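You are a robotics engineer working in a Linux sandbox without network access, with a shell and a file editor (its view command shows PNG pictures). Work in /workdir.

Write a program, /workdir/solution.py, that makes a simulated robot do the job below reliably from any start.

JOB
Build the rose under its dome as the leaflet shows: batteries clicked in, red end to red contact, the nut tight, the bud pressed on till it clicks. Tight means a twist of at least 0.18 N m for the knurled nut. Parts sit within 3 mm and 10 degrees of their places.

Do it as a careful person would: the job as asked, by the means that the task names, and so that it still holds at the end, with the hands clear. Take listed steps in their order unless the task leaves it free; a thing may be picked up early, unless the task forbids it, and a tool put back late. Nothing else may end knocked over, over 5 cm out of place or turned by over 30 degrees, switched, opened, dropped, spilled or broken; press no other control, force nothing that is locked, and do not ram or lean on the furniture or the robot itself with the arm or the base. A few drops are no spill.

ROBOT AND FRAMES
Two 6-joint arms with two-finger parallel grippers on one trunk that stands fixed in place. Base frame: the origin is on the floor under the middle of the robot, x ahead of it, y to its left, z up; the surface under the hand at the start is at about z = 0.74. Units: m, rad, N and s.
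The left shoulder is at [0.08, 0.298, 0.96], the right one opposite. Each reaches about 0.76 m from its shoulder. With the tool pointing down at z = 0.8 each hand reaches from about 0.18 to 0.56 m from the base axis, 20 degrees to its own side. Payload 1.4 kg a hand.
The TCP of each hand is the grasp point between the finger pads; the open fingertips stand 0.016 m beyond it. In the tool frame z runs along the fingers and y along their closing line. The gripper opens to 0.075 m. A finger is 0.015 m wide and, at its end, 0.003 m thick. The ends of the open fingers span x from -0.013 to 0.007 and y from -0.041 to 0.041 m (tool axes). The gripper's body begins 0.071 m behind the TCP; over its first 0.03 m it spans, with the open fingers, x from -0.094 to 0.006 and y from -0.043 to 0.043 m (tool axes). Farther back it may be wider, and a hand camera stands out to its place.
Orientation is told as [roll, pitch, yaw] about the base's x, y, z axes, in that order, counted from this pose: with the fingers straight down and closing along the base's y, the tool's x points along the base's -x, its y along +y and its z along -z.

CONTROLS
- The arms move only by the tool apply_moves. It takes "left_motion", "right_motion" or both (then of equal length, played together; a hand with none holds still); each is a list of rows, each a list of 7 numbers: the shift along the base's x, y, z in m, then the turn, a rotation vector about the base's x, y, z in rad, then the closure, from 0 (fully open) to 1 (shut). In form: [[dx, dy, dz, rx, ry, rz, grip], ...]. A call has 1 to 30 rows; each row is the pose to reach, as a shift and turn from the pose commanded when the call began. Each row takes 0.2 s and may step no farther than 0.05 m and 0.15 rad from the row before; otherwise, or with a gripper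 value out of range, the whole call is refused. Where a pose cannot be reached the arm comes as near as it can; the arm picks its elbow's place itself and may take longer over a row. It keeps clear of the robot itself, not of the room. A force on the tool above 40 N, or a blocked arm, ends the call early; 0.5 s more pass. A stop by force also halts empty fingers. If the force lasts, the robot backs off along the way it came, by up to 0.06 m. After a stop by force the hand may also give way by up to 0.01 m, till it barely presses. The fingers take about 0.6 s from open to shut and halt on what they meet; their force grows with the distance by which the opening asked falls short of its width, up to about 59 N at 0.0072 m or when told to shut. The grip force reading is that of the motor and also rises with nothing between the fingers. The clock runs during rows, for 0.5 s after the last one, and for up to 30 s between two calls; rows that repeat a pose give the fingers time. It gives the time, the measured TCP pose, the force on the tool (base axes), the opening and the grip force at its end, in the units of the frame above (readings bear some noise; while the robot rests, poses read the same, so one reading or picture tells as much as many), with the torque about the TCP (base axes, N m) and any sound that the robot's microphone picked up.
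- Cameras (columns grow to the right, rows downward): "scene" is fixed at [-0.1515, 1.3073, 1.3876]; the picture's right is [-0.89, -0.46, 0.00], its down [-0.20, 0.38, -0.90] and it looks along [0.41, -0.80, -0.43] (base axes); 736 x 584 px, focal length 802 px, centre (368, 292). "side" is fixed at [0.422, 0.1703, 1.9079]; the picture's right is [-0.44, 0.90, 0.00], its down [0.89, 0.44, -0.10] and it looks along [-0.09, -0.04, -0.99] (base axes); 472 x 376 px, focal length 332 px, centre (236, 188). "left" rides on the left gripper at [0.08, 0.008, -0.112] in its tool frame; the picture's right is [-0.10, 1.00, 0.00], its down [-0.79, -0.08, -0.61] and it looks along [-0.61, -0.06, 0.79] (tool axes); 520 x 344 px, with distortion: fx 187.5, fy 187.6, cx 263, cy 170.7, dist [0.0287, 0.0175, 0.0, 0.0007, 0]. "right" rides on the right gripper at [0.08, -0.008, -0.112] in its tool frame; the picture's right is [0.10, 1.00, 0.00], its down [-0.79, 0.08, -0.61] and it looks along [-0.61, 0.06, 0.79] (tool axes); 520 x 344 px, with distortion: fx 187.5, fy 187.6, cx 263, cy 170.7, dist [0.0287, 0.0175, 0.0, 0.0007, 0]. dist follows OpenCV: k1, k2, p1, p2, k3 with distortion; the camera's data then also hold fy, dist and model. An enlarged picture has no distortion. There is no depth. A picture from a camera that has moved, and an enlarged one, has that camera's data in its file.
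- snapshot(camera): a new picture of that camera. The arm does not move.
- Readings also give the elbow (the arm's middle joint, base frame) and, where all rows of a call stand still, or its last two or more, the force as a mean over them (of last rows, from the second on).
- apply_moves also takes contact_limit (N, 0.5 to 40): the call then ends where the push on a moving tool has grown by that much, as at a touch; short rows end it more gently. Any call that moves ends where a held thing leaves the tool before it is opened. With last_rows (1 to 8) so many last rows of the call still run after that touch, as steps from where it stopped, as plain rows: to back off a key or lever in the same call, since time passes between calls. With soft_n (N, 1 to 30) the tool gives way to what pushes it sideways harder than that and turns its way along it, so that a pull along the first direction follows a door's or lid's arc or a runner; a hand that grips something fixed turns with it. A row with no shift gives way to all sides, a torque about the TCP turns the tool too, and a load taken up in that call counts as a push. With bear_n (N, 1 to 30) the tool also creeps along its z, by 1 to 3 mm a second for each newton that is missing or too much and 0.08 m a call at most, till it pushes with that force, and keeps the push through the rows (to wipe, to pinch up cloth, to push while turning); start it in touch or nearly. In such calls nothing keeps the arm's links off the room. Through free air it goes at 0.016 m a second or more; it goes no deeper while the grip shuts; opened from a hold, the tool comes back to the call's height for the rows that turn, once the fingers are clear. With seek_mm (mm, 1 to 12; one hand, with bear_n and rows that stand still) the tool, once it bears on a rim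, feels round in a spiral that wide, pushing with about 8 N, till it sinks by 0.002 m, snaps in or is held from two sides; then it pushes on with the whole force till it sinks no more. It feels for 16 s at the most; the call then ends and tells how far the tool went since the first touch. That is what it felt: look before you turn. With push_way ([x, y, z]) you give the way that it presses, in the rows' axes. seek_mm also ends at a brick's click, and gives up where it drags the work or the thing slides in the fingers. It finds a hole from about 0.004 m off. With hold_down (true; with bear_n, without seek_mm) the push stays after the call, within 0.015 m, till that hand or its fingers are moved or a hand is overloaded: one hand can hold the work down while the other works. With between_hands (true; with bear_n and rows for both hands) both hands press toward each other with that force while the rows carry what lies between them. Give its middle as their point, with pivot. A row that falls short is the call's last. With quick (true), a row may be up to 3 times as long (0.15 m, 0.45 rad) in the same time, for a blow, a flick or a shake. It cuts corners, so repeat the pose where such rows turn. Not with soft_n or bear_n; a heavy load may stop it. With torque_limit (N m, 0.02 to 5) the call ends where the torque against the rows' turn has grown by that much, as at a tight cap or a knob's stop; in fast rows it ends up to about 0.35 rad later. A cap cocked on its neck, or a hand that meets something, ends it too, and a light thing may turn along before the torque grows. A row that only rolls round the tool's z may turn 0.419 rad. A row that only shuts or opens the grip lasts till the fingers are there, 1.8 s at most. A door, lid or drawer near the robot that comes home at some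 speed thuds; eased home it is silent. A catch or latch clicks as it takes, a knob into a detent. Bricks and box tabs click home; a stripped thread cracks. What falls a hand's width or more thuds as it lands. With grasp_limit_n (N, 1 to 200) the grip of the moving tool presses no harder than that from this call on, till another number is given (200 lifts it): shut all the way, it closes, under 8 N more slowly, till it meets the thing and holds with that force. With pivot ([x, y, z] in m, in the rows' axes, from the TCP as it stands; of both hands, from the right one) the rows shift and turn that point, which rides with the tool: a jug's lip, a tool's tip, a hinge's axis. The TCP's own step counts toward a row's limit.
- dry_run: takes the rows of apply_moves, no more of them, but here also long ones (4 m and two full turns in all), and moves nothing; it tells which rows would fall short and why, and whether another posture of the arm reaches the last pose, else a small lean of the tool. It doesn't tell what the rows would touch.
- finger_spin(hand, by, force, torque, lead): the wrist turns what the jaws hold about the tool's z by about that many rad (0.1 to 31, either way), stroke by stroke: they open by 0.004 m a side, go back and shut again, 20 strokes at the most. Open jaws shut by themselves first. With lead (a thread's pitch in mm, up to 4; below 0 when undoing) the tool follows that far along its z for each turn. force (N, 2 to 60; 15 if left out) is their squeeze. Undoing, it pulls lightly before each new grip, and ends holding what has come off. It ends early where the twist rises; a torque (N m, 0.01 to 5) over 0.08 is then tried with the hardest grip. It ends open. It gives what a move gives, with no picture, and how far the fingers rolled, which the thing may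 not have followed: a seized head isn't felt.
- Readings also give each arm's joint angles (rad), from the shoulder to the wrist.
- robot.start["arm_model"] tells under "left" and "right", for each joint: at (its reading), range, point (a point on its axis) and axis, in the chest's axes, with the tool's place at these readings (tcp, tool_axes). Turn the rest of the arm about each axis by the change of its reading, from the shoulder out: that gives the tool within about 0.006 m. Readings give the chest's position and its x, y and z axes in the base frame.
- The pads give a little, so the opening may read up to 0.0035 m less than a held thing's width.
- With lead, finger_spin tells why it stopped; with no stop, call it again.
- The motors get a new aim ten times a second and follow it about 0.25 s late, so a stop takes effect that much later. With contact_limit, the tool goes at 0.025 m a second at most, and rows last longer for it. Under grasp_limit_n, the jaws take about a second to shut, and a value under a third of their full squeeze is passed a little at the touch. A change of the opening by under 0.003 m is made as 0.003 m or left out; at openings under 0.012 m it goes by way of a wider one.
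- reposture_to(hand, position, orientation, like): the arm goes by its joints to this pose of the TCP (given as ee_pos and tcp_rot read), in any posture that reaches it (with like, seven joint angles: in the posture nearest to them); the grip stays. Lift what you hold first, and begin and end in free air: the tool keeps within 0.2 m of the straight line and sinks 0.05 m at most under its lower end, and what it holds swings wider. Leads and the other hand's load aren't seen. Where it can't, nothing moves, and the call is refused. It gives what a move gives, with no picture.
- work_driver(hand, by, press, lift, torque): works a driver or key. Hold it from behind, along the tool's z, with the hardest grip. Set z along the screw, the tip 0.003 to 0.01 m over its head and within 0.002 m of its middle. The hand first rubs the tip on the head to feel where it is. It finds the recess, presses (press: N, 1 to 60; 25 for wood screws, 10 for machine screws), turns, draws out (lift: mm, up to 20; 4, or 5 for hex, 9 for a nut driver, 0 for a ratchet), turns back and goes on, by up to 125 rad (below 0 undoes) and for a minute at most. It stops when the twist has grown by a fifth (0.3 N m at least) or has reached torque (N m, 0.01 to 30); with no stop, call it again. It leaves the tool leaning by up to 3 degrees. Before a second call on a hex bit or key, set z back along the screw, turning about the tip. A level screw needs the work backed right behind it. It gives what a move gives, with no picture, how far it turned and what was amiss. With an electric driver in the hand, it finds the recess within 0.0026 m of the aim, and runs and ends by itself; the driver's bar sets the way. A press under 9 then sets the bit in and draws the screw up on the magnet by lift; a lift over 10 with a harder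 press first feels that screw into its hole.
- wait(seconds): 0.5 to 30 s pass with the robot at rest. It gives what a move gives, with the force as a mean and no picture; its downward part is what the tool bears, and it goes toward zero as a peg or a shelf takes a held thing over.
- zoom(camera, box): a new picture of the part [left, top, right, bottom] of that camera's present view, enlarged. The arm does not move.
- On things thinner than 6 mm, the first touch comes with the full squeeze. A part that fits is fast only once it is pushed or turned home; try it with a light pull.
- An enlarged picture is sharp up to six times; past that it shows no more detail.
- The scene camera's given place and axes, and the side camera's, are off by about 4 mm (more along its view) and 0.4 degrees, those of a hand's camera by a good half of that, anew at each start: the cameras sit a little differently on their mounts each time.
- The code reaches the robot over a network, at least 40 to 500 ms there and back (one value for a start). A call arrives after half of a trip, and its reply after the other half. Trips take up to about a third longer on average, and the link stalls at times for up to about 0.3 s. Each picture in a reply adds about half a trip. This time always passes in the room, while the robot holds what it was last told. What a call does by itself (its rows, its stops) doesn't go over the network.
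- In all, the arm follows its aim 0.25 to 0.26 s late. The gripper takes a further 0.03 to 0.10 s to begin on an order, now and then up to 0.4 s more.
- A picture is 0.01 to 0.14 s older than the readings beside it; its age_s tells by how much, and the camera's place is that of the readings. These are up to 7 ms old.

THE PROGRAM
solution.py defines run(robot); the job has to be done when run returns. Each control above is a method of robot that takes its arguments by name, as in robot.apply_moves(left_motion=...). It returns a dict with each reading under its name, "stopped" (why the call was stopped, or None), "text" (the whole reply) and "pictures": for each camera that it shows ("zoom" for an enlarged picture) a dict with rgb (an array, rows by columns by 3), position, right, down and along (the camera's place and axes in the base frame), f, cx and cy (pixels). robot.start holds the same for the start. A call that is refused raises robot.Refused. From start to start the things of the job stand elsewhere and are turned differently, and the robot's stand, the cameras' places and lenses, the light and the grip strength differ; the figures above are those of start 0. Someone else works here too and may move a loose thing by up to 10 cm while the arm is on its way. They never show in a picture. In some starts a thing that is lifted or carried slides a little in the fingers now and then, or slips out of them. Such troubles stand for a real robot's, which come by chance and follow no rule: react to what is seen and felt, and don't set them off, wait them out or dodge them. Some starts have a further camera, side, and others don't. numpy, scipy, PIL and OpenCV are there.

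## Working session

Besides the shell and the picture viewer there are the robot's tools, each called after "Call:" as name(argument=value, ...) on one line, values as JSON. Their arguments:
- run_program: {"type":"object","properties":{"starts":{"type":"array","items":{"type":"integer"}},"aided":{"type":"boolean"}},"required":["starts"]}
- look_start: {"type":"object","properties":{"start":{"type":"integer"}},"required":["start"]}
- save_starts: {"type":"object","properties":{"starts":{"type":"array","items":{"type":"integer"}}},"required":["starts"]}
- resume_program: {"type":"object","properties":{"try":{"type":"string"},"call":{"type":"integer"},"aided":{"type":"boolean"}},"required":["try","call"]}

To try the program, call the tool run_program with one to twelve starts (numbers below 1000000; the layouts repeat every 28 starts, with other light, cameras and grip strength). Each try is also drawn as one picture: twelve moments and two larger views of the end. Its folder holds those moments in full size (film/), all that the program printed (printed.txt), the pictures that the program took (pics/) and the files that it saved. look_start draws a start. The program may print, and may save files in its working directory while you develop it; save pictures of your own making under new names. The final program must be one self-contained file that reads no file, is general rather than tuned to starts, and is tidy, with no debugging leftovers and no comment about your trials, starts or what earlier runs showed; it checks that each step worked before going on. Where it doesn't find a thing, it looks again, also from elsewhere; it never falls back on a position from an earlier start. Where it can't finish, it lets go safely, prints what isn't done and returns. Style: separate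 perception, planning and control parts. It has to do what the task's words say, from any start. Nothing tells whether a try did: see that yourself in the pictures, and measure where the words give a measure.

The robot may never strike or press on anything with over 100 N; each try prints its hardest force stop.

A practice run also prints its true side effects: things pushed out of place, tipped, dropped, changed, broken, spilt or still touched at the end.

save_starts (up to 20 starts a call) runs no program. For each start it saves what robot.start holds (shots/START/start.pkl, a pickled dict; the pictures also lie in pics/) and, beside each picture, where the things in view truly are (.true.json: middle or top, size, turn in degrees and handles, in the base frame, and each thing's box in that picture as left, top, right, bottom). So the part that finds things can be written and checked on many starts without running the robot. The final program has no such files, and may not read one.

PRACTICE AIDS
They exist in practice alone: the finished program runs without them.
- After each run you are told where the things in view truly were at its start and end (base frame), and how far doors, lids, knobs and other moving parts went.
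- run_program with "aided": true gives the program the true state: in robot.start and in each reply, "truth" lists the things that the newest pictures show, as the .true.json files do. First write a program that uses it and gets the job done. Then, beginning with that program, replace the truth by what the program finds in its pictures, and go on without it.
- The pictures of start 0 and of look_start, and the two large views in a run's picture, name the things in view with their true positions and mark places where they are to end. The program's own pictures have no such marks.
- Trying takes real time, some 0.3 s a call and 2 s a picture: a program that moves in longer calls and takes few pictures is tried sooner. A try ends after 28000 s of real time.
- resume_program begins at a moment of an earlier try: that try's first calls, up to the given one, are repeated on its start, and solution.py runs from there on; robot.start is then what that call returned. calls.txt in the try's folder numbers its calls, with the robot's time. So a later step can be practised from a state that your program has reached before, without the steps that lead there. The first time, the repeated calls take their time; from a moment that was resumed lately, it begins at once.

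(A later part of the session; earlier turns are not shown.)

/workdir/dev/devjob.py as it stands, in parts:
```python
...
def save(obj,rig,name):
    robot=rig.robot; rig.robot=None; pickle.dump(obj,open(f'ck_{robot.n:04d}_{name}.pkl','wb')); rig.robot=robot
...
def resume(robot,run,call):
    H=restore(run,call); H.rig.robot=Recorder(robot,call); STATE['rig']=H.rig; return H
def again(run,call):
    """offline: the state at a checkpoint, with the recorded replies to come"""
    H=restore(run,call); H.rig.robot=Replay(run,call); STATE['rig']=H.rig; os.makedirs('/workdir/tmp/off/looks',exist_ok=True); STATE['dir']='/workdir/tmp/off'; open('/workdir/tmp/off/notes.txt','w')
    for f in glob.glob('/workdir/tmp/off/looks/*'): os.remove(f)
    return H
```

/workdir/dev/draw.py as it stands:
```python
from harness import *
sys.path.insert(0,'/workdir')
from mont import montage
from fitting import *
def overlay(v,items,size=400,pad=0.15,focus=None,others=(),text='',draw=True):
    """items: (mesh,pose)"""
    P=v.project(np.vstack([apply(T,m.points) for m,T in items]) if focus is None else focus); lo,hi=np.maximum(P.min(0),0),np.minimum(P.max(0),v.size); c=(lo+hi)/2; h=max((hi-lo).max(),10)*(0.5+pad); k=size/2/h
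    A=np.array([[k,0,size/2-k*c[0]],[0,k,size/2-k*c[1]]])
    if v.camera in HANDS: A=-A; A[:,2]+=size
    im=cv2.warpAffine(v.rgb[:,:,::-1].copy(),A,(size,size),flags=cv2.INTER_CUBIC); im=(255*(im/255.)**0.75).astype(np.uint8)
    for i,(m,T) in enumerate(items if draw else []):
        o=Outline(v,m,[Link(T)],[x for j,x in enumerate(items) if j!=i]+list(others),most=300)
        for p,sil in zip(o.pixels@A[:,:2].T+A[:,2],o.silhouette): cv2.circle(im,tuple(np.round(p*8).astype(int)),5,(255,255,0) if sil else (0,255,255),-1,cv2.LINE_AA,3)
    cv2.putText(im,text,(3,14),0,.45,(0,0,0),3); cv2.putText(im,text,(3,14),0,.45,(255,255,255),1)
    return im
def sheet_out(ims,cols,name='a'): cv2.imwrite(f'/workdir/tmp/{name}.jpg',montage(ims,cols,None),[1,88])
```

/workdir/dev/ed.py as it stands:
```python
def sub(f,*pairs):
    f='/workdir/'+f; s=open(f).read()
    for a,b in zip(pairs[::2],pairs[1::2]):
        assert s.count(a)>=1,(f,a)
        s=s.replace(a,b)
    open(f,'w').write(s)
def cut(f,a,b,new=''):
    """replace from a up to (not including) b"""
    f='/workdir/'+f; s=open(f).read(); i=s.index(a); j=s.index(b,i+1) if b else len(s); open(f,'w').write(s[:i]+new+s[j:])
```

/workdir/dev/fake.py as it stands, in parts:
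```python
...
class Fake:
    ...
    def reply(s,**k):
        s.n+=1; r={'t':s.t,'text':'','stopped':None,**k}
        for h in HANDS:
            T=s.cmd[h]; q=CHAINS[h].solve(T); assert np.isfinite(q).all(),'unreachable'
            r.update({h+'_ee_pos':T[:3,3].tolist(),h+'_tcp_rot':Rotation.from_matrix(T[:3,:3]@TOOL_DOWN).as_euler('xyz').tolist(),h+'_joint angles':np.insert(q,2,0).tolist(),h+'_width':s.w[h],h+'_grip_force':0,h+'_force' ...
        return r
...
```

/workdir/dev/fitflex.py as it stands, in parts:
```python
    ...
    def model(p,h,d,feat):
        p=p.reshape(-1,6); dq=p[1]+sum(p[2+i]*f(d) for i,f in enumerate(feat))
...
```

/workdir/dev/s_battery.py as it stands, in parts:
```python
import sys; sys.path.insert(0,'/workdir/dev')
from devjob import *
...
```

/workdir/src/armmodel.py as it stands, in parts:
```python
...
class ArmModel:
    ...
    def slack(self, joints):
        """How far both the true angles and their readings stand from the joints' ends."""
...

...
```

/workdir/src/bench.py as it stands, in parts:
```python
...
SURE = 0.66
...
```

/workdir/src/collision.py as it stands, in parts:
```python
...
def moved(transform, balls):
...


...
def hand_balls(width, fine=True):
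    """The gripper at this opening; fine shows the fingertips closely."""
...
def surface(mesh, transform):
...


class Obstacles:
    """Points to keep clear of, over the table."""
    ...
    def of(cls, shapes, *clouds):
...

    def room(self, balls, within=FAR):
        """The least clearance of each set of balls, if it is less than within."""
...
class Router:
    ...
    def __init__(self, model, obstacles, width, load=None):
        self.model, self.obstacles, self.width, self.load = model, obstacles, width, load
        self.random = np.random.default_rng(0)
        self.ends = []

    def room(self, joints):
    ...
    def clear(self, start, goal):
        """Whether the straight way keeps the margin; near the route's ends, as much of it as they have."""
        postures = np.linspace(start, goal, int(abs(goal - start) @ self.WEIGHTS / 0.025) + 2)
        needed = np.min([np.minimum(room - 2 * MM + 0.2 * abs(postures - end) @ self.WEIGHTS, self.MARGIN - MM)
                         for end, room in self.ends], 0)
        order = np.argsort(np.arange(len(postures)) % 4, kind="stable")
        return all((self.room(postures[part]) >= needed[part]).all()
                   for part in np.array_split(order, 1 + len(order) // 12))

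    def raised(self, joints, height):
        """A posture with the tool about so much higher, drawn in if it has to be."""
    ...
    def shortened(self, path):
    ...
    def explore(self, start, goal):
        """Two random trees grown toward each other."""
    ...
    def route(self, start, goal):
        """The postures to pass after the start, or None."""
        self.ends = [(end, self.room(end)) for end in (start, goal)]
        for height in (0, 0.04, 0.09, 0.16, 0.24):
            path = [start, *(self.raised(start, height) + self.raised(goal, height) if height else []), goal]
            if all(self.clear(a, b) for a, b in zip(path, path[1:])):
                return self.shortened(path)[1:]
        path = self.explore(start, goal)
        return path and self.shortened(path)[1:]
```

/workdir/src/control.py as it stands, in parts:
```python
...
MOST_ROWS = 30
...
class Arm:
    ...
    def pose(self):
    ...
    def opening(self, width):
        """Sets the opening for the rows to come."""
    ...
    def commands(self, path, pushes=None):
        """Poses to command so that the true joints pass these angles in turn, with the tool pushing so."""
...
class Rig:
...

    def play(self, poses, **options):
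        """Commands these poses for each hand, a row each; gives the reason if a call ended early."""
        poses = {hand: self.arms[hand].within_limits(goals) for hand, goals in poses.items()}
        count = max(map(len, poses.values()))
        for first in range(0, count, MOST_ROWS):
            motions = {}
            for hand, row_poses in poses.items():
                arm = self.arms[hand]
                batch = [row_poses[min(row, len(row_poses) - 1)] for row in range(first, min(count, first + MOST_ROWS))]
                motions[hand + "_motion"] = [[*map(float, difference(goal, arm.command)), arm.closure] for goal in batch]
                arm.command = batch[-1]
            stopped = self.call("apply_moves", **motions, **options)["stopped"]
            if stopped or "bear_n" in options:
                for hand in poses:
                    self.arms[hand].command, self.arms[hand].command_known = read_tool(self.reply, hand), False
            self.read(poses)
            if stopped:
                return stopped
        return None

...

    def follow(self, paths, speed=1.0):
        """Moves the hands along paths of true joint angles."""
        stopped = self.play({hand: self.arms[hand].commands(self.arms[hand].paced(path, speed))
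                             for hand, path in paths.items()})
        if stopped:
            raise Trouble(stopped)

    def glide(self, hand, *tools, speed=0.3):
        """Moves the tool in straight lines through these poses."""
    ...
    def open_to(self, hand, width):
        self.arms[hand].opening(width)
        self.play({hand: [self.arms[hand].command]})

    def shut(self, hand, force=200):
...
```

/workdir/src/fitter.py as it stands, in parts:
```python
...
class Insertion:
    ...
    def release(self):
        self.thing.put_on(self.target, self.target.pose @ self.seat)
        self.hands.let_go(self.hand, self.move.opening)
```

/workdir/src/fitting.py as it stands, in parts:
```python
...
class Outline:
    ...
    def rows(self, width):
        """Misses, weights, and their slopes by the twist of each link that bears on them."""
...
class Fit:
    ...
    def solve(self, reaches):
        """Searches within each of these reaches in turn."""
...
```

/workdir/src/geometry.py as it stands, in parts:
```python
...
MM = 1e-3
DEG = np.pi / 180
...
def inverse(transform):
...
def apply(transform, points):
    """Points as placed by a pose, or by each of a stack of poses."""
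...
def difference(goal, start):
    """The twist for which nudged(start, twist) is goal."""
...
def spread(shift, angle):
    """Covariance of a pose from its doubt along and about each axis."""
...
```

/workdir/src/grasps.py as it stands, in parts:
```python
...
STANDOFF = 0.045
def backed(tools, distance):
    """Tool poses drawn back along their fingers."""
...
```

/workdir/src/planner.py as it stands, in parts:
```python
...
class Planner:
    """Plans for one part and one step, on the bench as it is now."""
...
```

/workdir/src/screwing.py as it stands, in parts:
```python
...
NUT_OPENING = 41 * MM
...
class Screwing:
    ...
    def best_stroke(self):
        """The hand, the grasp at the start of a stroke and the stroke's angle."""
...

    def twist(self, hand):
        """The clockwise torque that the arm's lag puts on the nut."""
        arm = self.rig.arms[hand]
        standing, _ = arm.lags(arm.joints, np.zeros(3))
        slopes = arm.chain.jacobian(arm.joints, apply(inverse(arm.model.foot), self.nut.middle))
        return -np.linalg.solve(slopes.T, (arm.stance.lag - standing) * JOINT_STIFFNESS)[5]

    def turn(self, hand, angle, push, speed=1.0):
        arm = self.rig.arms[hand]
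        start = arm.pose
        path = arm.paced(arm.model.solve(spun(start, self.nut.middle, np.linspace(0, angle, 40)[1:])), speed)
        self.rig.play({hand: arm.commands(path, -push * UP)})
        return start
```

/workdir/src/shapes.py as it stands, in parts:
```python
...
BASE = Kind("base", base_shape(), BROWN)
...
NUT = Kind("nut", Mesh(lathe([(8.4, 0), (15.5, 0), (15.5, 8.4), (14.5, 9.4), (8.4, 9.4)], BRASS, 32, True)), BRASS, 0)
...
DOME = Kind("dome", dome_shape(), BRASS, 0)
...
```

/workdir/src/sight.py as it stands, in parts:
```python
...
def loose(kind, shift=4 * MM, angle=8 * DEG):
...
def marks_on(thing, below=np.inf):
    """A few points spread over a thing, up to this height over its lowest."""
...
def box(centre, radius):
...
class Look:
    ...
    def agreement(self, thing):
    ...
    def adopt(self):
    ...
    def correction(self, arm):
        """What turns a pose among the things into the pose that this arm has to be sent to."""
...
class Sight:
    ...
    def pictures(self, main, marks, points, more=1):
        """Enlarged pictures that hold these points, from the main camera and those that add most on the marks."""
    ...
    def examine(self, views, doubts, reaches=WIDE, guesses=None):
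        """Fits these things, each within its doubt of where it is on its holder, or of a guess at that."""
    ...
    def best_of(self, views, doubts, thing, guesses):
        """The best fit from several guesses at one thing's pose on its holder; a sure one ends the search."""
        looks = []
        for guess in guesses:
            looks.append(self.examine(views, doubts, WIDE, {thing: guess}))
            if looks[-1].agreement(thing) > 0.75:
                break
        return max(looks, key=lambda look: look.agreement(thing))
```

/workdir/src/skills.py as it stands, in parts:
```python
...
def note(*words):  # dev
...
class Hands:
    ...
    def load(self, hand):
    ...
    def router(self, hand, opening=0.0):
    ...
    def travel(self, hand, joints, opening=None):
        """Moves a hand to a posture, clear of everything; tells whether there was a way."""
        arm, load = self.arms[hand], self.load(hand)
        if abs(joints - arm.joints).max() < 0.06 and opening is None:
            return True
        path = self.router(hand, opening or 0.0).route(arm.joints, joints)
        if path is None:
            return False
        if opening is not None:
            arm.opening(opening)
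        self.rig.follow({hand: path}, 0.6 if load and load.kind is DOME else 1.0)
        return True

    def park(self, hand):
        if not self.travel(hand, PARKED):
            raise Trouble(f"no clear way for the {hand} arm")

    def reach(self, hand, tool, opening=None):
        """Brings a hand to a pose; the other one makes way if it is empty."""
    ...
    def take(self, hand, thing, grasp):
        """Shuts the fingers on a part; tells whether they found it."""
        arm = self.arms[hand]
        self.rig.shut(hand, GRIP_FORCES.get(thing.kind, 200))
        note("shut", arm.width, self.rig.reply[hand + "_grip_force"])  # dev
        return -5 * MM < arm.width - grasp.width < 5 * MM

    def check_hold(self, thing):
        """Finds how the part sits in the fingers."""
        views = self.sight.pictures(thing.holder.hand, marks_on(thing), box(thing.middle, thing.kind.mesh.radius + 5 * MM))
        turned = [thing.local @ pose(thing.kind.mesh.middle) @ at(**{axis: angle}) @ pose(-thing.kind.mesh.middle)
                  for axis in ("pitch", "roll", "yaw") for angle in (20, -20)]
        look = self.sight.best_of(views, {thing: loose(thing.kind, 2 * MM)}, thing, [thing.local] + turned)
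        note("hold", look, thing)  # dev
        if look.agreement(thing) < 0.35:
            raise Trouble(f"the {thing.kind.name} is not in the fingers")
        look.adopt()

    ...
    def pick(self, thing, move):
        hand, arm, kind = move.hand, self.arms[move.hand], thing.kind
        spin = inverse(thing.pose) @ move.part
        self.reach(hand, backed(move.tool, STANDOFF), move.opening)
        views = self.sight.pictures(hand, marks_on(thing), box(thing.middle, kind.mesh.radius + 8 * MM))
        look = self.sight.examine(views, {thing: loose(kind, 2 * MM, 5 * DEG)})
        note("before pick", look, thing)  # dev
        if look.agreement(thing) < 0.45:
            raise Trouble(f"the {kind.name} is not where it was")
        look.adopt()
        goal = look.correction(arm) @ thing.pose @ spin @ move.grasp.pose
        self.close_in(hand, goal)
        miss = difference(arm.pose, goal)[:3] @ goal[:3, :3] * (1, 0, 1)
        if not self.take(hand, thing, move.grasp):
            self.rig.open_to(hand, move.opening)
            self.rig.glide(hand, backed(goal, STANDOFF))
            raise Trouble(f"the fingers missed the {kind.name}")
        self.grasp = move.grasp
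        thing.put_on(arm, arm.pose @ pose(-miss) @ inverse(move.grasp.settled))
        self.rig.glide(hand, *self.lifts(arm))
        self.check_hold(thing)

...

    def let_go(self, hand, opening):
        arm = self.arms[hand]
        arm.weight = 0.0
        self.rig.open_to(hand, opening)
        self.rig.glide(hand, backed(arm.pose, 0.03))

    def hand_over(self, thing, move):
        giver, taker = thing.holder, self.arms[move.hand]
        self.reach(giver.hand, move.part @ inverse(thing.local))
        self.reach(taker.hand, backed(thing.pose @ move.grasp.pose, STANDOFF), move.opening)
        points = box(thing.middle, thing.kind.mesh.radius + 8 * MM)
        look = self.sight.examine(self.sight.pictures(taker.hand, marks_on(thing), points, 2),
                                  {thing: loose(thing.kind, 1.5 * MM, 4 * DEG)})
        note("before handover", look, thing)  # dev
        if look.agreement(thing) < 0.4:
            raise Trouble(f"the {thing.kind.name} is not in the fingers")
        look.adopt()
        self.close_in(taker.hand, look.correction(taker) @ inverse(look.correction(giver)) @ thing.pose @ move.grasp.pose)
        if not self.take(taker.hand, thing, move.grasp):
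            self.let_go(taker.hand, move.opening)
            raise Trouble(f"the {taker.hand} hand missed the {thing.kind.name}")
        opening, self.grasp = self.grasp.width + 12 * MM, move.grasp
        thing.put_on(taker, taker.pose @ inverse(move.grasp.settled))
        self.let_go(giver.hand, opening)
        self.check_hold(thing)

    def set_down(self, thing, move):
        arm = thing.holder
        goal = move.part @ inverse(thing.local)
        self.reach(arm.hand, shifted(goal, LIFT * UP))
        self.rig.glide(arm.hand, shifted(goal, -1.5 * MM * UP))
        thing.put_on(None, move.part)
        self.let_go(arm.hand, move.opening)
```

Call:
run_program(starts=[2,8])

```text
start 2: the program ran to its end; ended at 261 s after 208 calls; force stops 0; side effects: none; picture: runs/016_start2/film.png
truly, at the start (base frame, m): dome base middle [0.461, -0.224, 0.767], turned -85.0 degrees; battery cover middle [0.395, -0.491, 0.747], turned 11.0 degrees; rose stem middle [0.488, -0.065, 0.799], turned -90.0 degrees; rose leaf middle [0.295, 0.12, 0.75], turned -45.0 degrees; rose leaf middle [0.327, -0.245, 0.745], turned -153.0 degrees; rose leaf middle [0.297, -0.142, 0.745], turned -113.0 degrees; rose calyx middle [0.358, -0.035, 0.761], turned 80.0 degrees; outer petal middle [0.445, 0.133, 0.751], turned 3.0 degrees; outer petal middle [0.538, -0.116, 0.744], turned 6.0 degrees; outer petal middle [0.62, 0.167, 0.744], turned 25.0 degrees; outer petal middle [0.468, 0.267, 0.744], turned -143.0 degrees; large petal ring middle [0.662, 0.05, 0.76], turned -166.0 degrees; small petal ring middle [0.274, 0.204, 0.757], turned -85.0 degrees; clear dome middle [0.58, -0.509, 0.831], turned 139.0 degrees; battery middle [0.607, -0.21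, 0.747], turned 106.0 degrees; battery middle [0.508, -0.344, 0.747], turned -39.0 degrees
truly, at the end (base frame, m): dome base middle [0.461, -0.224, 0.767], turned -85.0 degrees; battery cover middle [0.462, -0.224, 0.777], turned -29.0 degrees; rose stem middle [0.488, -0.065, 0.799], turned -90.0 degrees; rose leaf middle [0.295, 0.12, 0.75], turned -45.0 degrees; rose leaf middle [0.327, -0.245, 0.745], turned -153.0 degrees; rose leaf middle [0.297, -0.142, 0.745], turned -113.0 degrees; rose calyx middle [0.358, -0.035, 0.761], turned 80.0 degrees; outer petal middle [0.445, 0.133, 0.751], turned 3.0 degrees; outer petal middle [0.538, -0.116, 0.744], turned 6.0 degrees; outer petal middle [0.62, 0.167, 0.744], turned 25.0 degrees; outer petal middle [0.468, 0.267, 0.744], turned -143.0 degrees; large petal ring middle [0.662, 0.05, 0.76], turned -166.0 degrees; small petal ring middle [0.274, 0.204, 0.757], turned -85.0 degrees; clear dome middle [0.58, -0.509, 0.831], turned 139.0 degrees; battery middle [0.49, -0.221, 0.761], turned -85.0 degrees; battery middle [0.432, -0.226, 0.761], turned -84.0 degrees

start 8: the program ran to its end; ended at 98 s after 124 calls; force stops 0; side effects: none; picture: runs/016_start8/film.png
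truly, at the start (base frame, m): dome base middle [0.475, -0.146, 0.767], turned -87.0 degrees; battery cover middle [0.392, -0.504, 0.747], turned -97.0 degrees; rose stem middle [0.488, -0.017, 0.799], turned -93.0 degrees; rose leaf middle [0.543, 0.296, 0.745], turned 110.0 degrees; rose leaf middle [0.263, 0.037, 0.749], turned -139.0 degrees; rose leaf middle [0.303, -0.143, 0.745], turned 171.0 degrees; rose calyx middle [0.409, 0.051, 0.761], turned -95.0 degrees; outer petal middle [0.447, 0.158, 0.744], turned -93.0 degrees; outer petal middle [0.373, 0.274, 0.744], turned 100.0 degrees; outer petal middle [0.579, -0.229, 0.744], turned 66.0 degrees; outer petal middle [0.603, 0.015, 0.744], turned -87.0 degrees; large petal ring middle [0.668, 0.203, 0.76], turned 8.0 degrees; small petal ring middle [0.661, 0.112, 0.757], turned -118.0 degrees; clear dome middle [0.586, -0.419, 0.831], turned 178.0 degrees; battery middle [0.548, -0.29, 0.747], turned -65.0 degrees; battery middle [0.311, -0.217, 0.747], turned 44.0 degrees
truly, at the end (base frame, m): dome base middle [0.475, -0.146, 0.767], turned -87.0 degrees; battery cover middle [0.392, -0.504, 0.747], turned -97.0 degrees; rose stem middle [0.488, -0.017, 0.799], turned -93.0 degrees; rose leaf middle [0.543, 0.296, 0.745], turned 110.0 degrees; rose leaf middle [0.263, 0.037, 0.749], turned -139.0 degrees; rose leaf middle [0.303, -0.143, 0.745], turned 171.0 degrees; rose calyx middle [0.409, 0.051, 0.761], turned -95.0 degrees; outer petal middle [0.447, 0.158, 0.744], turned -93.0 degrees; outer petal middle [0.373, 0.274, 0.744], turned 100.0 degrees; outer petal middle [0.579, -0.229, 0.744], turned 66.0 degrees; outer petal middle [0.603, 0.015, 0.744], turned -87.0 degrees; large petal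 ring middle [0.668, 0.203, 0.76], turned 8.0 degrees; small petal ring middle [0.661, 0.112, 0.757], turned -118.0 degrees; clear dome middle [0.586, -0.419, 0.831], turned 178.0 degrees; battery middle [0.548, -0.29, 0.747], turned -65.0 degrees; battery middle [0.445, -0.148, 0.761], turned -88.0 degrees
```

```bash
cd /workdir; cat runs/016_start2/notes.txt; echo; cat runs/016_start8/notes.txt
```

```text
[103] PLAN battery right 0.7 1.1
[106] before pick battery 0.79 d[0.1 0.9 -0.4 1deg] right/scene
[108] at grasp [-0.4 0.3 -1.7 0deg]
[109] shut 12.7 53.8
[112] hold battery 0.71 d[-0.4 -0.3 1.4 18deg] right/scene
[112] seat 0.4 16.0 0.0
[116] aim battery 0.64 d[0.7 0.1 -0.4 1deg] base 0.66 d[0.1 0.1 0.0 1deg] right/scene
[116] hover [-4.3 -0.4 16.1]
[119] aim battery 0.64 d[0.0 -0.0 -0.1 0deg] base 0.67 d[-0.2 0.1 0.0 0deg] right/scene
[119] hover [-1.8 0.2 16.9]
[121] lowered [0. 0. 0.] [ 0.2 -0.2 6.3] 12.0
[123] snap 13 [0. 0.5 0.1] snap
[127] DONE battery 0.76 d[0.1 -0.2 -0.3 1deg] t None right/scene
[127] PLAN battery right 4.8 16.0
[130] before pick battery 0.73 d[-0.9 -0.1 -0.6 0deg] right/scene
[131] at grasp [0.3 -1.1 1.5 0deg]
[132] shut 12.4 54.3
[135] hold battery 0.74 d[0.8 -0.4 -0.9 1deg] right/scene
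[135] seat 0.6 11.2 0.0
[139] aim battery 0.73 d[0.1 0.1 -0.1 1deg] base 0.70 d[-0.3 -0.9 0.0 0deg] right/scene
[139] hover [ 0. -0. 18.9]
[141] lowered [0. 0. 0.] [-0.8 -0.2 6.5] 12.0
[143] snap 13 [ 1.1 -0. -0.2] snap
[147] DONE battery 0.71 d[-0.0 -0.1 -0.2 0deg] t None right/scene
[147] PLAN cover right 200.0 1.0
[150] before pick cover 0.89 d[-0.4 -0.0 0.3 0deg] right/scene
[151] at grasp [-0.0 -0.5 1.0 0deg]
[152] shut 31.3 54.0
[155] hold cover 0.87 d[0.4 -0.2 -0.7 0deg] right/scene
[155] seat 0.0 1.0 0.0
[159] aim cover 0.86 d[0.1 -0.2 -0.3 0deg] base 0.64 d[-0.2 -0.2 0.0 0deg] right/scene
[159] hover [-0.6 -0. 31. ]
[161] lowered [0. 0. 0.] [ 0.1 -0.4 16. ] 24.0
[162] down [ 0. -0. 0.7] 0.0
[166] DONE cover 0.84 d[0.5 0.4 -0.0 0deg] t None right/scene
[166] PLAN nut right 0.4 16.2
[169] before pick nut 0.80 d[-0.3 -0.2 0.1 1deg] right/scene
[170] at grasp [0.1 0.7 0.8 0deg]
[171] shut 29.4 53.2
[174] hold nut 0.79 d[-1.2 -0.3 3.6 1deg] right/scene
[174] seat 0.0 16.2 0.0
[179] aim nut 0.78 d[-0.2 0.0 0.2 1deg] base 0.74 d[0.6 0.5 -0.0 0deg] right/scene/side
[179] hover [-2.7 -0.1 15.8]
[184] lowered [-0.5 0.6 4.9]
[186] pushed [-0.6 0.7 5.1]
[186] stroke 65.0
[187] first turned 32.6 dz -1.1 twist 0.24 [0.03, -0.01, 0.08] [-7.4, -3.6, 3.8]
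[188] first turned 32.5 dz -0.1 twist 0.76 [-0.07, -0.07, 0.1] [-5.3, -1.1, 3.0]
[191] see nut 0.78 d[0.3 -0.1 -0.8 2deg] base 0.78 d[-0.8 -0.5 0.0 0deg] [ 0.1 -0.5 49. ] right/scene
[195] see nut 0.76 d[-0.2 0.6 -0.1 0deg] base 0.76 d[-0.1 0.5 -0.0 1deg] [-0.1 0.1 48.9] right/scene
[195] best right 240.0 11.0
[198] see nut 0.79 d[0.0 0.0 -0.0 0deg] base 0.75 d[0.6 -0.5 0.1 1deg] [-0.1 0.1 48.9] right/scene
[201] turn turned 119.5 dz -1.3 twist 0.15 [0.03, 0.05, 0.04] [-2.4, 0.0, 2.4]
[202] turn turned 119.8 dz -1.3 twist 0.68 [0.0, 0.02, 0.03] [-1.2, 1.1, 2.2]
[208] see nut 0.75 d[0.1 -0.1 -1.0 0deg] base 0.69 d[0.2 0.4 -0.1 1deg] [ 0.1 0. 47.9] right/scene/side

[102] PLAN battery right 0.8 1.6
[105] before pick battery 0.77 d[0.0 0.5 0.1 0deg] right/scene
[107] at grasp [0.2 0.2 0.6 0deg]
[108] shut 12.6 57.3
[111] hold battery 0.70 d[0.9 -0.6 -0.5 19deg] right/scene
[111] seat 0.7 16.2 0.0
[115] aim battery 0.68 d[-0.5 -0.1 0.5 0deg] base 0.64 d[-0.7 -0.2 0.1 1deg] right/scene
[115] hover [ 0.1 0.4 17. ]
[117] lowered [0. 0. 0.] [0.1 0.6 6.3] 12.0
[119] snap 13 [-0.4 -0.8 0.4] snap
[123] DONE battery 0.81 d[0.2 -0.2 0.0 1deg] t None right/scene
[123] PLAN battery right 4.4 13.1
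[124] no clear way for the right arm
```

```bash
cd /workdir && export OMP_NUM_THREADS=1 && ls runs/016_start2/ck* runs/016_start8/ck* && cat > dev/t.py <<'E'
from devjob import *
H=again('016_start8',123); b=H.bench; step=STEPS[1]; models={h:a.model for h,a in H.arms.items()}
th=[t for t in b.of(BATTERY) if t.holder is None][0]; pl=Planner(models,b,th,step); m=pl.pick(th.pose); print(m.cost,m.hand,m.tool)
R=H.router('right',m.opening); arm=H.arms['right']; g=arm.model.solve(backed(m.tool,STANDOFF)); print(arm.joints,g,R.room(arm.joints),R.room(g),arm.width,m.opening)
print(R.route(arm.joints,g))
for h in (.02,.04,.09,.16):
    a=R.raised(arm.joints,h); c=R.raised(g,h); print(h,[R.clear(arm.joints,x) for x in a],[R.clear(x,g) for x in c],[R.room(q).round(4) for q in np.linspace(arm.joints,a[0],5)])
E
timeout 300 python dev/t.py
```

```text
runs/016_start2/ck_0103_start.pkl
runs/016_start2/ck_0119_battery_hover.pkl
runs/016_start2/ck_0127_battery.pkl
runs/016_start2/ck_0139_battery_hover.pkl
runs/016_start2/ck_0147_battery.pkl
runs/016_start2/ck_0159_cover_hover.pkl
runs/016_start2/ck_0166_cover.pkl
runs/016_start2/ck_0179_nut_hover.pkl
runs/016_start2/ck_0186_nut_on.pkl
runs/016_start2/ck_0195_nut_first.pkl
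runs/016_start2/ck_0205_nut_stroke.pkl
runs/016_start8/ck_0102_start.pkl
runs/016_start8/ck_0115_battery_hover.pkl
runs/016_start8/ck_0123_battery.pkl
4.448969757261035 right [[ 0.4151 -0.9054  0.0891  0.5498]
 [-0.8852 -0.4246 -0.1903 -0.289 ]
 [ 0.2101  0.0001 -0.9777  0.7597]
 [ 0.      0.      0.      1.    ]]
[0.3195 0.4595 2.0705 0.3757 1.661  1.8508] [ 0.1934  0.8686  1.3792  0.8499  1.7733 -1.8211] 0.010110020785413279 0.018 0.0175 0.028
None
0.02 [False] [True] [np.float64(0.0101), np.float64(0.0108), np.float64(0.0129), np.float64(0.0161), np.float64(0.018)]
0.04 [False] [True] [np.float64(0.0101), np.float64(0.0125), np.float64(0.018), np.float64(0.018), np.float64(0.018)]
0.09 [False] [True] [np.float64(0.0101), np.float64(0.018), np.float64(0.018), np.float64(0.018), np.float64(0.018)]
0.16 [False] [True] [np.float64(0.0101), np.float64(0.018), np.float64(0.018), np.float64(0.018), np.float64(0.018)]
```

```bash
cd /workdir && export OMP_NUM_THREADS=1 && python - <<'E'
import sys; sys.path.insert(0,'/workdir/dev')
from ed import *
sub('src/collision.py','''        needed = np.min([np.minimum(room - 2 * MM + 0.2 * abs(postures - end) @ self.WEIGHTS, self.MARGIN - MM)
                         for end, room in self.ends], 0)
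''','''        gains = [room - 2 * MM + 0.2 * np.maximum(abs(postures - end) @ self.WEIGHTS - 0.05, 0) for end, room in self.ends]
        needed = np.minimum(np.min(gains, 0), self.wanted - MM)
''','''        self.ends = []
''','''        self.ends, self.wanted = [], self.MARGIN
''')
cut('src/collision.py','        for height in (0, 0.04, 0.09',None,'''        for self.wanted in (self.MARGIN, self.MARGIN / 2):
            for height in (0, 0.04, 0.09, 0.16, 0.24):
                path = [start, *(self.raised(start, height) + self.raised(goal, height) if height else []), goal]
                if all(self.clear(a, b) for a, b in zip(path, path[1:])):
                    return self.shortened(path)[1:]
            path = self.explore(start, goal)
            if path:
                return self.shortened(path)[1:]
        return None
''')
sub('src/control.py','''    def play(self, poses, **options):
        """Commands these poses for each hand, a row each; gives the reason if a call ended early."""
''','''    def play(self, poses, opening=None, **options):
        """Commands these poses for each hand, a row each; gives the reason if a call ended early.

        The fingers go to the opening once the hand is under way.
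        """
''','''                batch = [row_poses[min(row, len(row_poses) - 1)] for row in range(first, min(count, first + MOST_ROWS))]
                motions[hand + "_motion"] = [[*map(float, difference(goal, arm.command)), arm.closure] for goal in batch]
                arm.command = batch[-1]
''','''                rows = motions[hand + "_motion"] = []
                for row in range(first, min(count, first + MOST_ROWS)):
                    goal = row_poses[min(row, len(row_poses) - 1)]
                    if opening is not None and row == min(4, count // 2):
                        arm.opening(opening)
                    rows.append([*map(float, difference(goal, arm.command)), arm.closure])
                arm.command = goal
''','''    def follow(self, paths, speed=1.0):''','''    def follow(self, paths, speed=1.0, opening=None):''','''                             for hand, path in paths.items()})''','''                             for hand, path in paths.items()}, opening)''','''        self.arms[hand].opening(width)
        self.play({hand: [self.arms[hand].command]})''','''        self.play({hand: [self.arms[hand].command]}, width)''')
cut('src/skills.py','''        path = self.router(hand, opening or 0.0)''','''    def park(''','''        router = self.router(hand, opening or 0.0)
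        if router.width > arm.width + 4 * MM and router.room(arm.joints) < 4 * MM:
            for higher in router.raised(arm.joints, 0.05):
                self.travel(hand, higher)
        path = router.route(arm.joints, joints)
        if path:
            self.rig.follow({hand: path}, 0.6 if load and load.kind is DOME else 1.0, opening)
        return bool(path)

''')
cut('src/skills.py','    def let_go(','    def hand_over(','''    def let_go(self, hand, thing, opening):
        """Opens the fingers and draws them back until they are clear of the part."""
        arm = self.arms[hand]
        arm.weight = 0.0
        self.rig.open_to(hand, opening)
        part, back = Obstacles([surface(*thing.shape)]), backed(arm.pose, 0.02)
        for distance in (0.03, 0.045, 0.06, 0.08):
            if arm.model.slack(arm.model.solve(backed(arm.pose, distance))) > 0:
                back = backed(arm.pose, distance)
                if part.room(moved(back, hand_balls(0.0, False))) > 8 * MM:
                    break
        self.rig.glide(hand, back, speed=0.4)

''')
sub('src/skills.py','self.let_go(taker.hand, move.opening)','self.let_go(taker.hand, thing, move.opening)','self.let_go(giver.hand, opening)','self.let_go(giver.hand, thing, opening)','self.let_go(arm.hand, move.opening)','self.let_go(arm.hand, thing, move.opening)','''            self.rig.open_to(hand, move.opening)
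            self.rig.glide(hand, backed(goal, STANDOFF))
''','''            self.let_go(hand, thing, move.opening)
''','for axis in ("pitch", "roll", "yaw") for angle','for axis in ("pitch", "roll", "yaw")[:2 + bool(thing.kind.symmetry)] for angle')
sub('src/fitter.py','self.hands.let_go(self.hand, self.move.opening)','self.hands.let_go(self.hand, self.thing, self.move.opening)')
sub('src/sight.py','''            if looks[-1].agreement(thing) > 0.75:
                break
        return max(looks, key=lambda look: look.agreement(thing))''','''            if looks[-1].agreement(thing) > SURE:
                break
        return max(looks, key=lambda look: look.agreement(thing) + 0.04 * (look is looks[0]))''')
cut('src/screwing.py','    def twist(','    def turn(','''    def twist(self, hand):
        """The torque with which the nut resists being turned clockwise."""
        lever = self.rig.arms[hand].pose[:3, 3] - self.nut.middle
        return self.rig.reply[hand + "_torque"][2] + np.cross(lever, self.rig.reply[hand + "_force"])[2]

''')
E
cp solution.py dev/s_first.py; cat > solution.py <<'E'
import sys; sys.path.insert(0,'/workdir/dev')
from devjob import *
from screwing import Screwing,spun,NUT_OPENING
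def run(robot):
    H=resume(robot,'016_start2',205); rig=H.rig; nut=H.bench.of(NUT)[0]; base=H.bench.of(BASE)[0]; S=Screwing(H,nut,base)
    hand,g,ang=S.best_stroke(); arm=H.arms[hand]
    def rep(tag,t0): note(tag,'turned %.1f'%(-difference(arm.pose,t0)[5]/DEG),'dz',arm.pose[2,3]-t0[2,3],'twist %.2f'%S.twist(hand),'lag6 %.0f'%(arm.stance.lag[5]*1e3),rig.reply[hand+'_torque'],rig.reply[hand+'_force'],rig.reply[hand+'_grip_force'],rig.heard)
    def see(doubt):
        look=H.sight.examine(H.sight.pictures(hand,marks_on(nut),box(nut.middle,.085),2),{base:spread([2*MM,2*MM,.3*MM],[3e-3,3e-3,5*DEG]),nut:loose(NUT,doubt,3*DEG)}); look.adopt(); note('see',look,nut,base,apply(inverse(base.pose),nut.pose[:3,3])); return look
    H.reach(hand,backed(pose(nut.pose[:3,3])@g,.012),.047); look=see(MM); rig.glide(hand,look.correction(arm)@pose(nut.pose[:3,3])@g)
    for k in range(7):
        rig.shut(hand,12); done=0
        for j in range(4):
            t0=S.turn(hand,ang/4,3); rep('turn',t0); done+=ang/4; tw=S.twist(hand)
            if tw>.2: break
        rig.play({hand:arm.commands([arm.joints])}); rig.open_to(hand,.047); look=see(MM); save(H,rig,'nut_stroke')
        S.turn(hand,-done,0); rig.glide(hand,look.correction(arm)@pose(nut.pose[:3,3])@g)
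        if tw>.2 or nut.local[2,3]<.0444: break
    save(H,rig,'nut_down')
    for push in (3,20):
        rig.shut(hand,200)
        for j in range(9): t0=S.turn(hand,3*DEG,push,.1); rep('tight%d'%push,t0)
        rig.play({hand:arm.commands([arm.joints]*3)}); rig.open_to(hand,.047); see(MM)
E
python -c "
import sys; sys.path.insert(0,'dev'); import solution"
```

```text
(no output)
```

Call:
resume_program(try="016_start2", call=205)

```text
start 2: the program crashed; ended at 300 s after 17 calls; force stops 0; side effects: none; picture: runs/017_start2/film.png
truly, at the start (base frame, m): dome base middle [0.461, -0.224, 0.767], turned -85.0 degrees; battery cover middle [0.395, -0.491, 0.747], turned 11.0 degrees; rose stem middle [0.488, -0.065, 0.799], turned -90.0 degrees; rose leaf middle [0.295, 0.12, 0.75], turned -45.0 degrees; rose leaf middle [0.327, -0.245, 0.745], turned -153.0 degrees; rose leaf middle [0.297, -0.142, 0.745], turned -113.0 degrees; rose calyx middle [0.358, -0.035, 0.761], turned 80.0 degrees; outer petal middle [0.445, 0.133, 0.751], turned 3.0 degrees; outer petal middle [0.538, -0.116, 0.744], turned 6.0 degrees; outer petal middle [0.62, 0.167, 0.744], turned 25.0 degrees; outer petal middle [0.468, 0.267, 0.744], turned -143.0 degrees; large petal ring middle [0.662, 0.05, 0.76], turned -166.0 degrees; small petal ring middle [0.274, 0.204, 0.757], turned -85.0 degrees; clear dome middle [0.58, -0.509, 0.831], turned 139.0 degrees; battery middle [0.607, -0.21, 0.747], turned 106.0 degrees; battery middle [0.508, -0.344, 0.747], turned -39.0 degrees
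truly, at the end (base frame, m): dome base middle [0.461, -0.223, 0.767], turned -85.0 degrees; battery cover middle [0.462, -0.224, 0.777], turned -29.0 degrees; rose stem middle [0.488, -0.065, 0.799], turned -90.0 degrees; rose leaf middle [0.295, 0.12, 0.75], turned -45.0 degrees; rose leaf middle [0.327, -0.245, 0.745], turned -153.0 degrees; rose leaf middle [0.297, -0.142, 0.745], turned -113.0 degrees; rose calyx middle [0.358, -0.035, 0.761], turned 80.0 degrees; outer petal middle [0.445, 0.133, 0.751], turned 3.0 degrees; outer petal middle [0.538, -0.116, 0.744], turned 6.0 degrees; outer petal middle [0.62, 0.167, 0.744], turned 25.0 degrees; outer petal middle [0.468, 0.267, 0.744], turned -143.0 degrees; large petal ring middle [0.662, 0.05, 0.76], turned -166.0 degrees; small petal ring middle [0.274, 0.204, 0.757], turned -85.0 degrees; clear dome middle [0.58, -0.509, 0.831], turned 139.0 degrees; battery middle [0.49, -0.221, 0.761], turned -85.0 degrees; battery middle [0.432, -0.226, 0.761], turned -84.0 degrees
Traceback (most recent call last):
  File "solution.py", line 17, in run
    S.turn(hand,-done,0); rig.glide(hand,look.correction(arm)@pose(nut.pose[:3,3])@g)
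                                         ~~~~~~~~~~~~~~~^^^^^
  File "/workdir/src/sight.py", line 59, in correction
    return arm.pose @ inverse(self.tools[arm.stance].pose)
                              ~~~~~~~~~~^^^^^^^^^^^^
KeyError: <control.Stance object at 0x7f6752d76820>
```

```bash
cd /workdir; ls -d runs/017*; cat runs/017*/notes.txt
```

```text
runs/017_start2
[209] see nut 0.79 d[0.0 0.1 -1.0 0deg] base 0.62 d[0.3 0.3 0.0 0deg] [-0. 0.1 47.9] right/scene
[212] turn turned 59.8 dz -1.3 twist 0.06 lag6 7 [-0.07, -0.09, 0.06] [-5.0, -0.7, 2.2] 13.8
[213] turn turned 59.5 dz -0.6 twist 0.08 lag6 9 [-0.08, -0.06, 0.08] [-4.5, -0.1, 2.6] 12.9
[214] turn turned 59.7 dz -0.9 twist 0.06 lag6 10 [-0.08, 0.13, 0.07] [7.8, 0.7, 2.5] 13.3
[215] turn turned 59.3 dz -0.2 twist 0.07 lag6 15 [0.02, -0.05, 0.07] [2.0, -0.1, 2.4] 13.6
[220] see nut 0.74 d[0.1 -0.1 -1.0 0deg] base 0.63 d[0.0 0.3 -0.1 0deg] [ 0.1 0. 46.9] right/scene/side
```

```bash
cd /workdir && export OMP_NUM_THREADS=1 && python - <<'E'
import sys; sys.path.insert(0,'/workdir/dev')
from ed import *
sub('src/sight.py','''        return arm.pose @ inverse(self.tools[arm.stance].pose)''','''        stance = next(stance for stance in self.tools if stance.model is arm.model)
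        return stance.tool @ inverse(self.tools[stance].pose)''')
E
```

```text
(no output)
```

Call:
resume_program(try="016_start2", call=205)

```text
start 2: the program ran to its end; ended at 467 s after 100 calls; force stops 0; side effects: none; picture: runs/018_start2/film.png
truly, at the start (base frame, m): dome base middle [0.461, -0.224, 0.767], turned -85.0 degrees; battery cover middle [0.395, -0.491, 0.747], turned 11.0 degrees; rose stem middle [0.488, -0.065, 0.799], turned -90.0 degrees; rose leaf middle [0.295, 0.12, 0.75], turned -45.0 degrees; rose leaf middle [0.327, -0.245, 0.745], turned -153.0 degrees; rose leaf middle [0.297, -0.142, 0.745], turned -113.0 degrees; rose calyx middle [0.358, -0.035, 0.761], turned 80.0 degrees; outer petal middle [0.445, 0.133, 0.751], turned 3.0 degrees; outer petal middle [0.538, -0.116, 0.744], turned 6.0 degrees; outer petal middle [0.62, 0.167, 0.744], turned 25.0 degrees; outer petal middle [0.468, 0.267, 0.744], turned -143.0 degrees; large petal ring middle [0.662, 0.05, 0.76], turned -166.0 degrees; small petal ring middle [0.274, 0.204, 0.757], turned -85.0 degrees; clear dome middle [0.58, -0.509, 0.831], turned 139.0 degrees; battery middle [0.607, -0.21, 0.747], turned 106.0 degrees; battery middle [0.508, -0.344, 0.747], turned -39.0 degrees
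truly, at the end (base frame, m): dome base middle [0.455, -0.215, 0.767], turned -96.0 degrees; battery cover middle [0.455, -0.215, 0.777], turned -41.0 degrees; rose stem middle [0.488, -0.065, 0.799], turned -90.0 degrees; rose leaf middle [0.295, 0.12, 0.75], turned -45.0 degrees; rose leaf middle [0.327, -0.245, 0.745], turned -153.0 degrees; rose leaf middle [0.297, -0.142, 0.745], turned -113.0 degrees; rose calyx middle [0.358, -0.035, 0.761], turned 80.0 degrees; outer petal middle [0.445, 0.133, 0.751], turned 3.0 degrees; outer petal middle [0.538, -0.116, 0.744], turned 6.0 degrees; outer petal middle [0.62, 0.167, 0.744], turned 25.0 degrees; outer petal middle [0.468, 0.267, 0.744], turned -143.0 degrees; large petal ring middle [0.662, 0.05, 0.76], turned -166.0 degrees; small petal ring middle [0.274, 0.204, 0.757], turned -85.0 degrees; clear dome middle [0.58, -0.509, 0.831], turned 139.0 degrees; knurled nut middle [0.455, -0.215, 0.789], turned -25.0 degrees; lamp bud middle [0.441, -0.097, 0.748], turned 96.0 degrees
```

```bash
cd /workdir; ls -d runs/018*; cat runs/018*/notes.txt | tail -n +6
```

```text
runs/018_start2
[220] see nut 0.76 d[0.1 -0.2 -1.0 0deg] base 0.63 d[-0.1 -0.3 -0.0 1deg] [ 0.1 -0. 46.9] right/scene/side
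[225] turn turned 59.9 dz -0.6 twist 0.08 lag6 2 [0.0, -0.03, 0.07] [-4.2, -1.3, 2.6] 13.8
[226] turn turned 59.6 dz -0.8 twist 0.05 lag6 8 [-0.07, -0.06, 0.04] [-5.5, -0.9, 2.5] 13.0
[227] turn turned 59.5 dz -0.6 twist 0.05 lag6 11 [-0.08, 0.08, 0.06] [7.2, 1.4, 1.4] 13.5
[228] turn turned 59.2 dz -0.1 twist 0.08 lag6 16 [0.04, 0.1, 0.09] [5.6, -0.8, 0.2] 13.6
[233] see nut 0.77 d[0.0 -0.0 -0.9 0deg] base 0.66 d[0.1 0.7 -0.1 1deg] [ 0.1 -0. 46. ] right/scene/side
[238] turn turned 59.8 dz -1.1 twist 0.06 lag6 4 [-0.03, 0.01, 0.05] [-3.9, -1.3, 2.4] 8.4
[239] turn turned 59.9 dz -1.2 twist 0.04 lag6 5 [-0.08, 0.01, 0.04] [1.0, 0.6, 3.6] 7.1
[240] turn turned 59.4 dz -0.9 twist 0.00 lag6 10 [0.06, -0.06, 0.0] [2.9, 0.9, 0.6] 14.9
[241] turn turned 59.5 dz 0.3 twist 0.08 lag6 13 [0.0, -0.14, 0.08] [1.7, -2.0, 2.8] 14.4
[246] see nut 0.75 d[-0.1 0.0 -1.0 0deg] base 0.65 d[0.2 0.1 -0.0 2deg] [ 0. -0. 45.] right/scene/side
[251] turn turned 59.5 dz -1.3 twist 0.06 lag6 11 [-0.06, -0.02, 0.06] [-3.1, -0.4, 3.4] 8.9
[252] turn turned 59.2 dz -1.4 twist 0.12 lag6 12 [-0.01, 0.01, 0.12] [-4.2, -1.4, 2.1] 7.5
[253] turn turned 54.3 dz -1.1 twist 0.02 lag6 1 [-0.04, 0.01, 0.0] [2.6, -0.7, 1.0] 7.3
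[254] turn turned 59.8 dz -8.3 twist 0.08 lag6 11 [0.0, 0.01, 0.0] [3.0, -1.0, -1.5] 8.2
[259] see nut 0.47 d[-0.2 0.1 -0.2 1deg] base 0.47 d[-0.4 0.4 -0.0 2deg] [-0.3 0.1 44.8] right/scene/side
[264] turn turned 59.1 dz -3.2 twist 0.18 lag6 14 [-0.04, -0.06, 0.17] [-7.4, -2.4, 3.1] 10.7
[265] turn turned 58.6 dz -1.4 twist 0.16 lag6 19 [0.04, -0.05, 0.16] [0.2, 0.1, 3.1] 9.5
[266] turn turned 60.3 dz -1.3 twist 0.02 lag6 -0 [0.05, -0.06, 0.04] [-0.4, -1.1, 1.5] 0.4
[267] turn turned 60.1 dz -7.4 twist 0.13 lag6 3 [-0.04, -0.02, 0.03] [3.6, -1.6, -0.5] 41.9
[272] see nut 0.68 d[0.2 -0.1 -0.4 2deg] base 0.66 d[0.0 -0.3 -0.1 0deg] [ 0.1 -0. 44.3] right/scene/side
[277] tight3 turned 1.6 dz 1.0 twist 0.15 lag6 22 [-0.05, 0.15, 0.14] [-1.3, -2.2, 1.8] 54.0
[278] tight3 turned 2.2 dz -0.5 twist 0.18 lag6 15 [0.01, 0.14, 0.17] [-0.4, -3.1, 2.8] 53.9
[279] tight3 turned 2.1 dz -0.2 twist 0.16 lag6 18 [0.03, 0.19, 0.14] [-1.9, -3.4, 2.7] 53.8
[280] tight3 turned 2.3 dz -0.2 twist 0.14 lag6 9 [0.09, -0.09, 0.11] [-2.8, -3.0, 1.5] 54.7
[281] tight3 turned 2.6 dz 0.1 twist 0.13 lag6 6 [0.12, -0.16, 0.09] [-3.4, -1.6, 2.4] 54.2
[282] tight3 turned 2.0 dz 0.3 twist 0.25 lag6 18 [0.04, -0.04, 0.21] [-3.1, -3.0, 2.9] 54.6
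[283] tight3 turned 2.7 dz -0.7 twist 0.23 lag6 6 [0.13, -0.14, 0.2] [-2.2, -1.4, 2.9] 54.0
[284] tight3 turned 2.9 dz 0.1 twist 0.19 lag6 4 [0.07, -0.06, 0.16] [-1.8, -0.7, 3.6] 54.0
[285] tight3 turned 2.4 dz 0.1 twist 0.14 lag6 8 [0.01, 0.03, 0.09] [-2.6, -2.1, 3.5] 53.5
[290] see nut 0.28 d[-1.4 -0.8 -1.1 7deg] base 0.20 d[-0.7 1.8 0.2 2deg] [-0.7 -0.9 43.3] right/scene/side
[292] tight20 turned 1.7 dz -0.5 twist 0.29 lag6 24 [0.07, -0.01, 0.25] [-2.1, -2.2, 18.7] 54.3
[293] tight20 turned 1.6 dz -0.5 twist 0.33 lag6 22 [0.13, -0.1, 0.28] [-2.5, -2.2, 18.9] 54.2
[294] tight20 turned 1.6 dz -0.6 twist 0.38 lag6 21 [0.1, -0.14, 0.33] [-2.4, -3.2, 18.4] 53.9
[295] tight20 turned 2.2 dz -0.1 twist 0.22 lag6 10 [0.06, -0.04, 0.18] [-2.0, -3.0, 19.2] 53.8
[296] tight20 turned 1.9 dz -0.3 twist 0.16 lag6 10 [-0.05, -0.02, 0.13] [-1.7, -1.7, 19.2] 54.4
[297] tight20 turned 2.0 dz -0.1 twist 0.25 lag6 10 [-0.02, -0.02, 0.21] [-2.3, -2.0, 18.7] 53.9
[298] tight20 turned 1.9 dz -0.2 twist 0.40 lag6 10 [0.18, -0.27, 0.34] [-3.2, -3.8, 18.7] 53.6
[299] tight20 turned 1.3 dz -0.6 twist 0.27 lag6 18 [0.03, -0.04, 0.23] [-2.1, -2.7, 18.3] 53.9
[300] tight20 turned 1.7 dz -0.1 twist 0.43 lag6 11 [0.19, -0.35, 0.37] [-3.3, -2.7, 18.9] 53.5
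[305] see nut 0.22 d[1.9 1.5 -0.3 5deg] base 0.21 d[-0.5 3.2 -0.0 1deg] [ 1.5 0.9 43. ] right/scene/side
```

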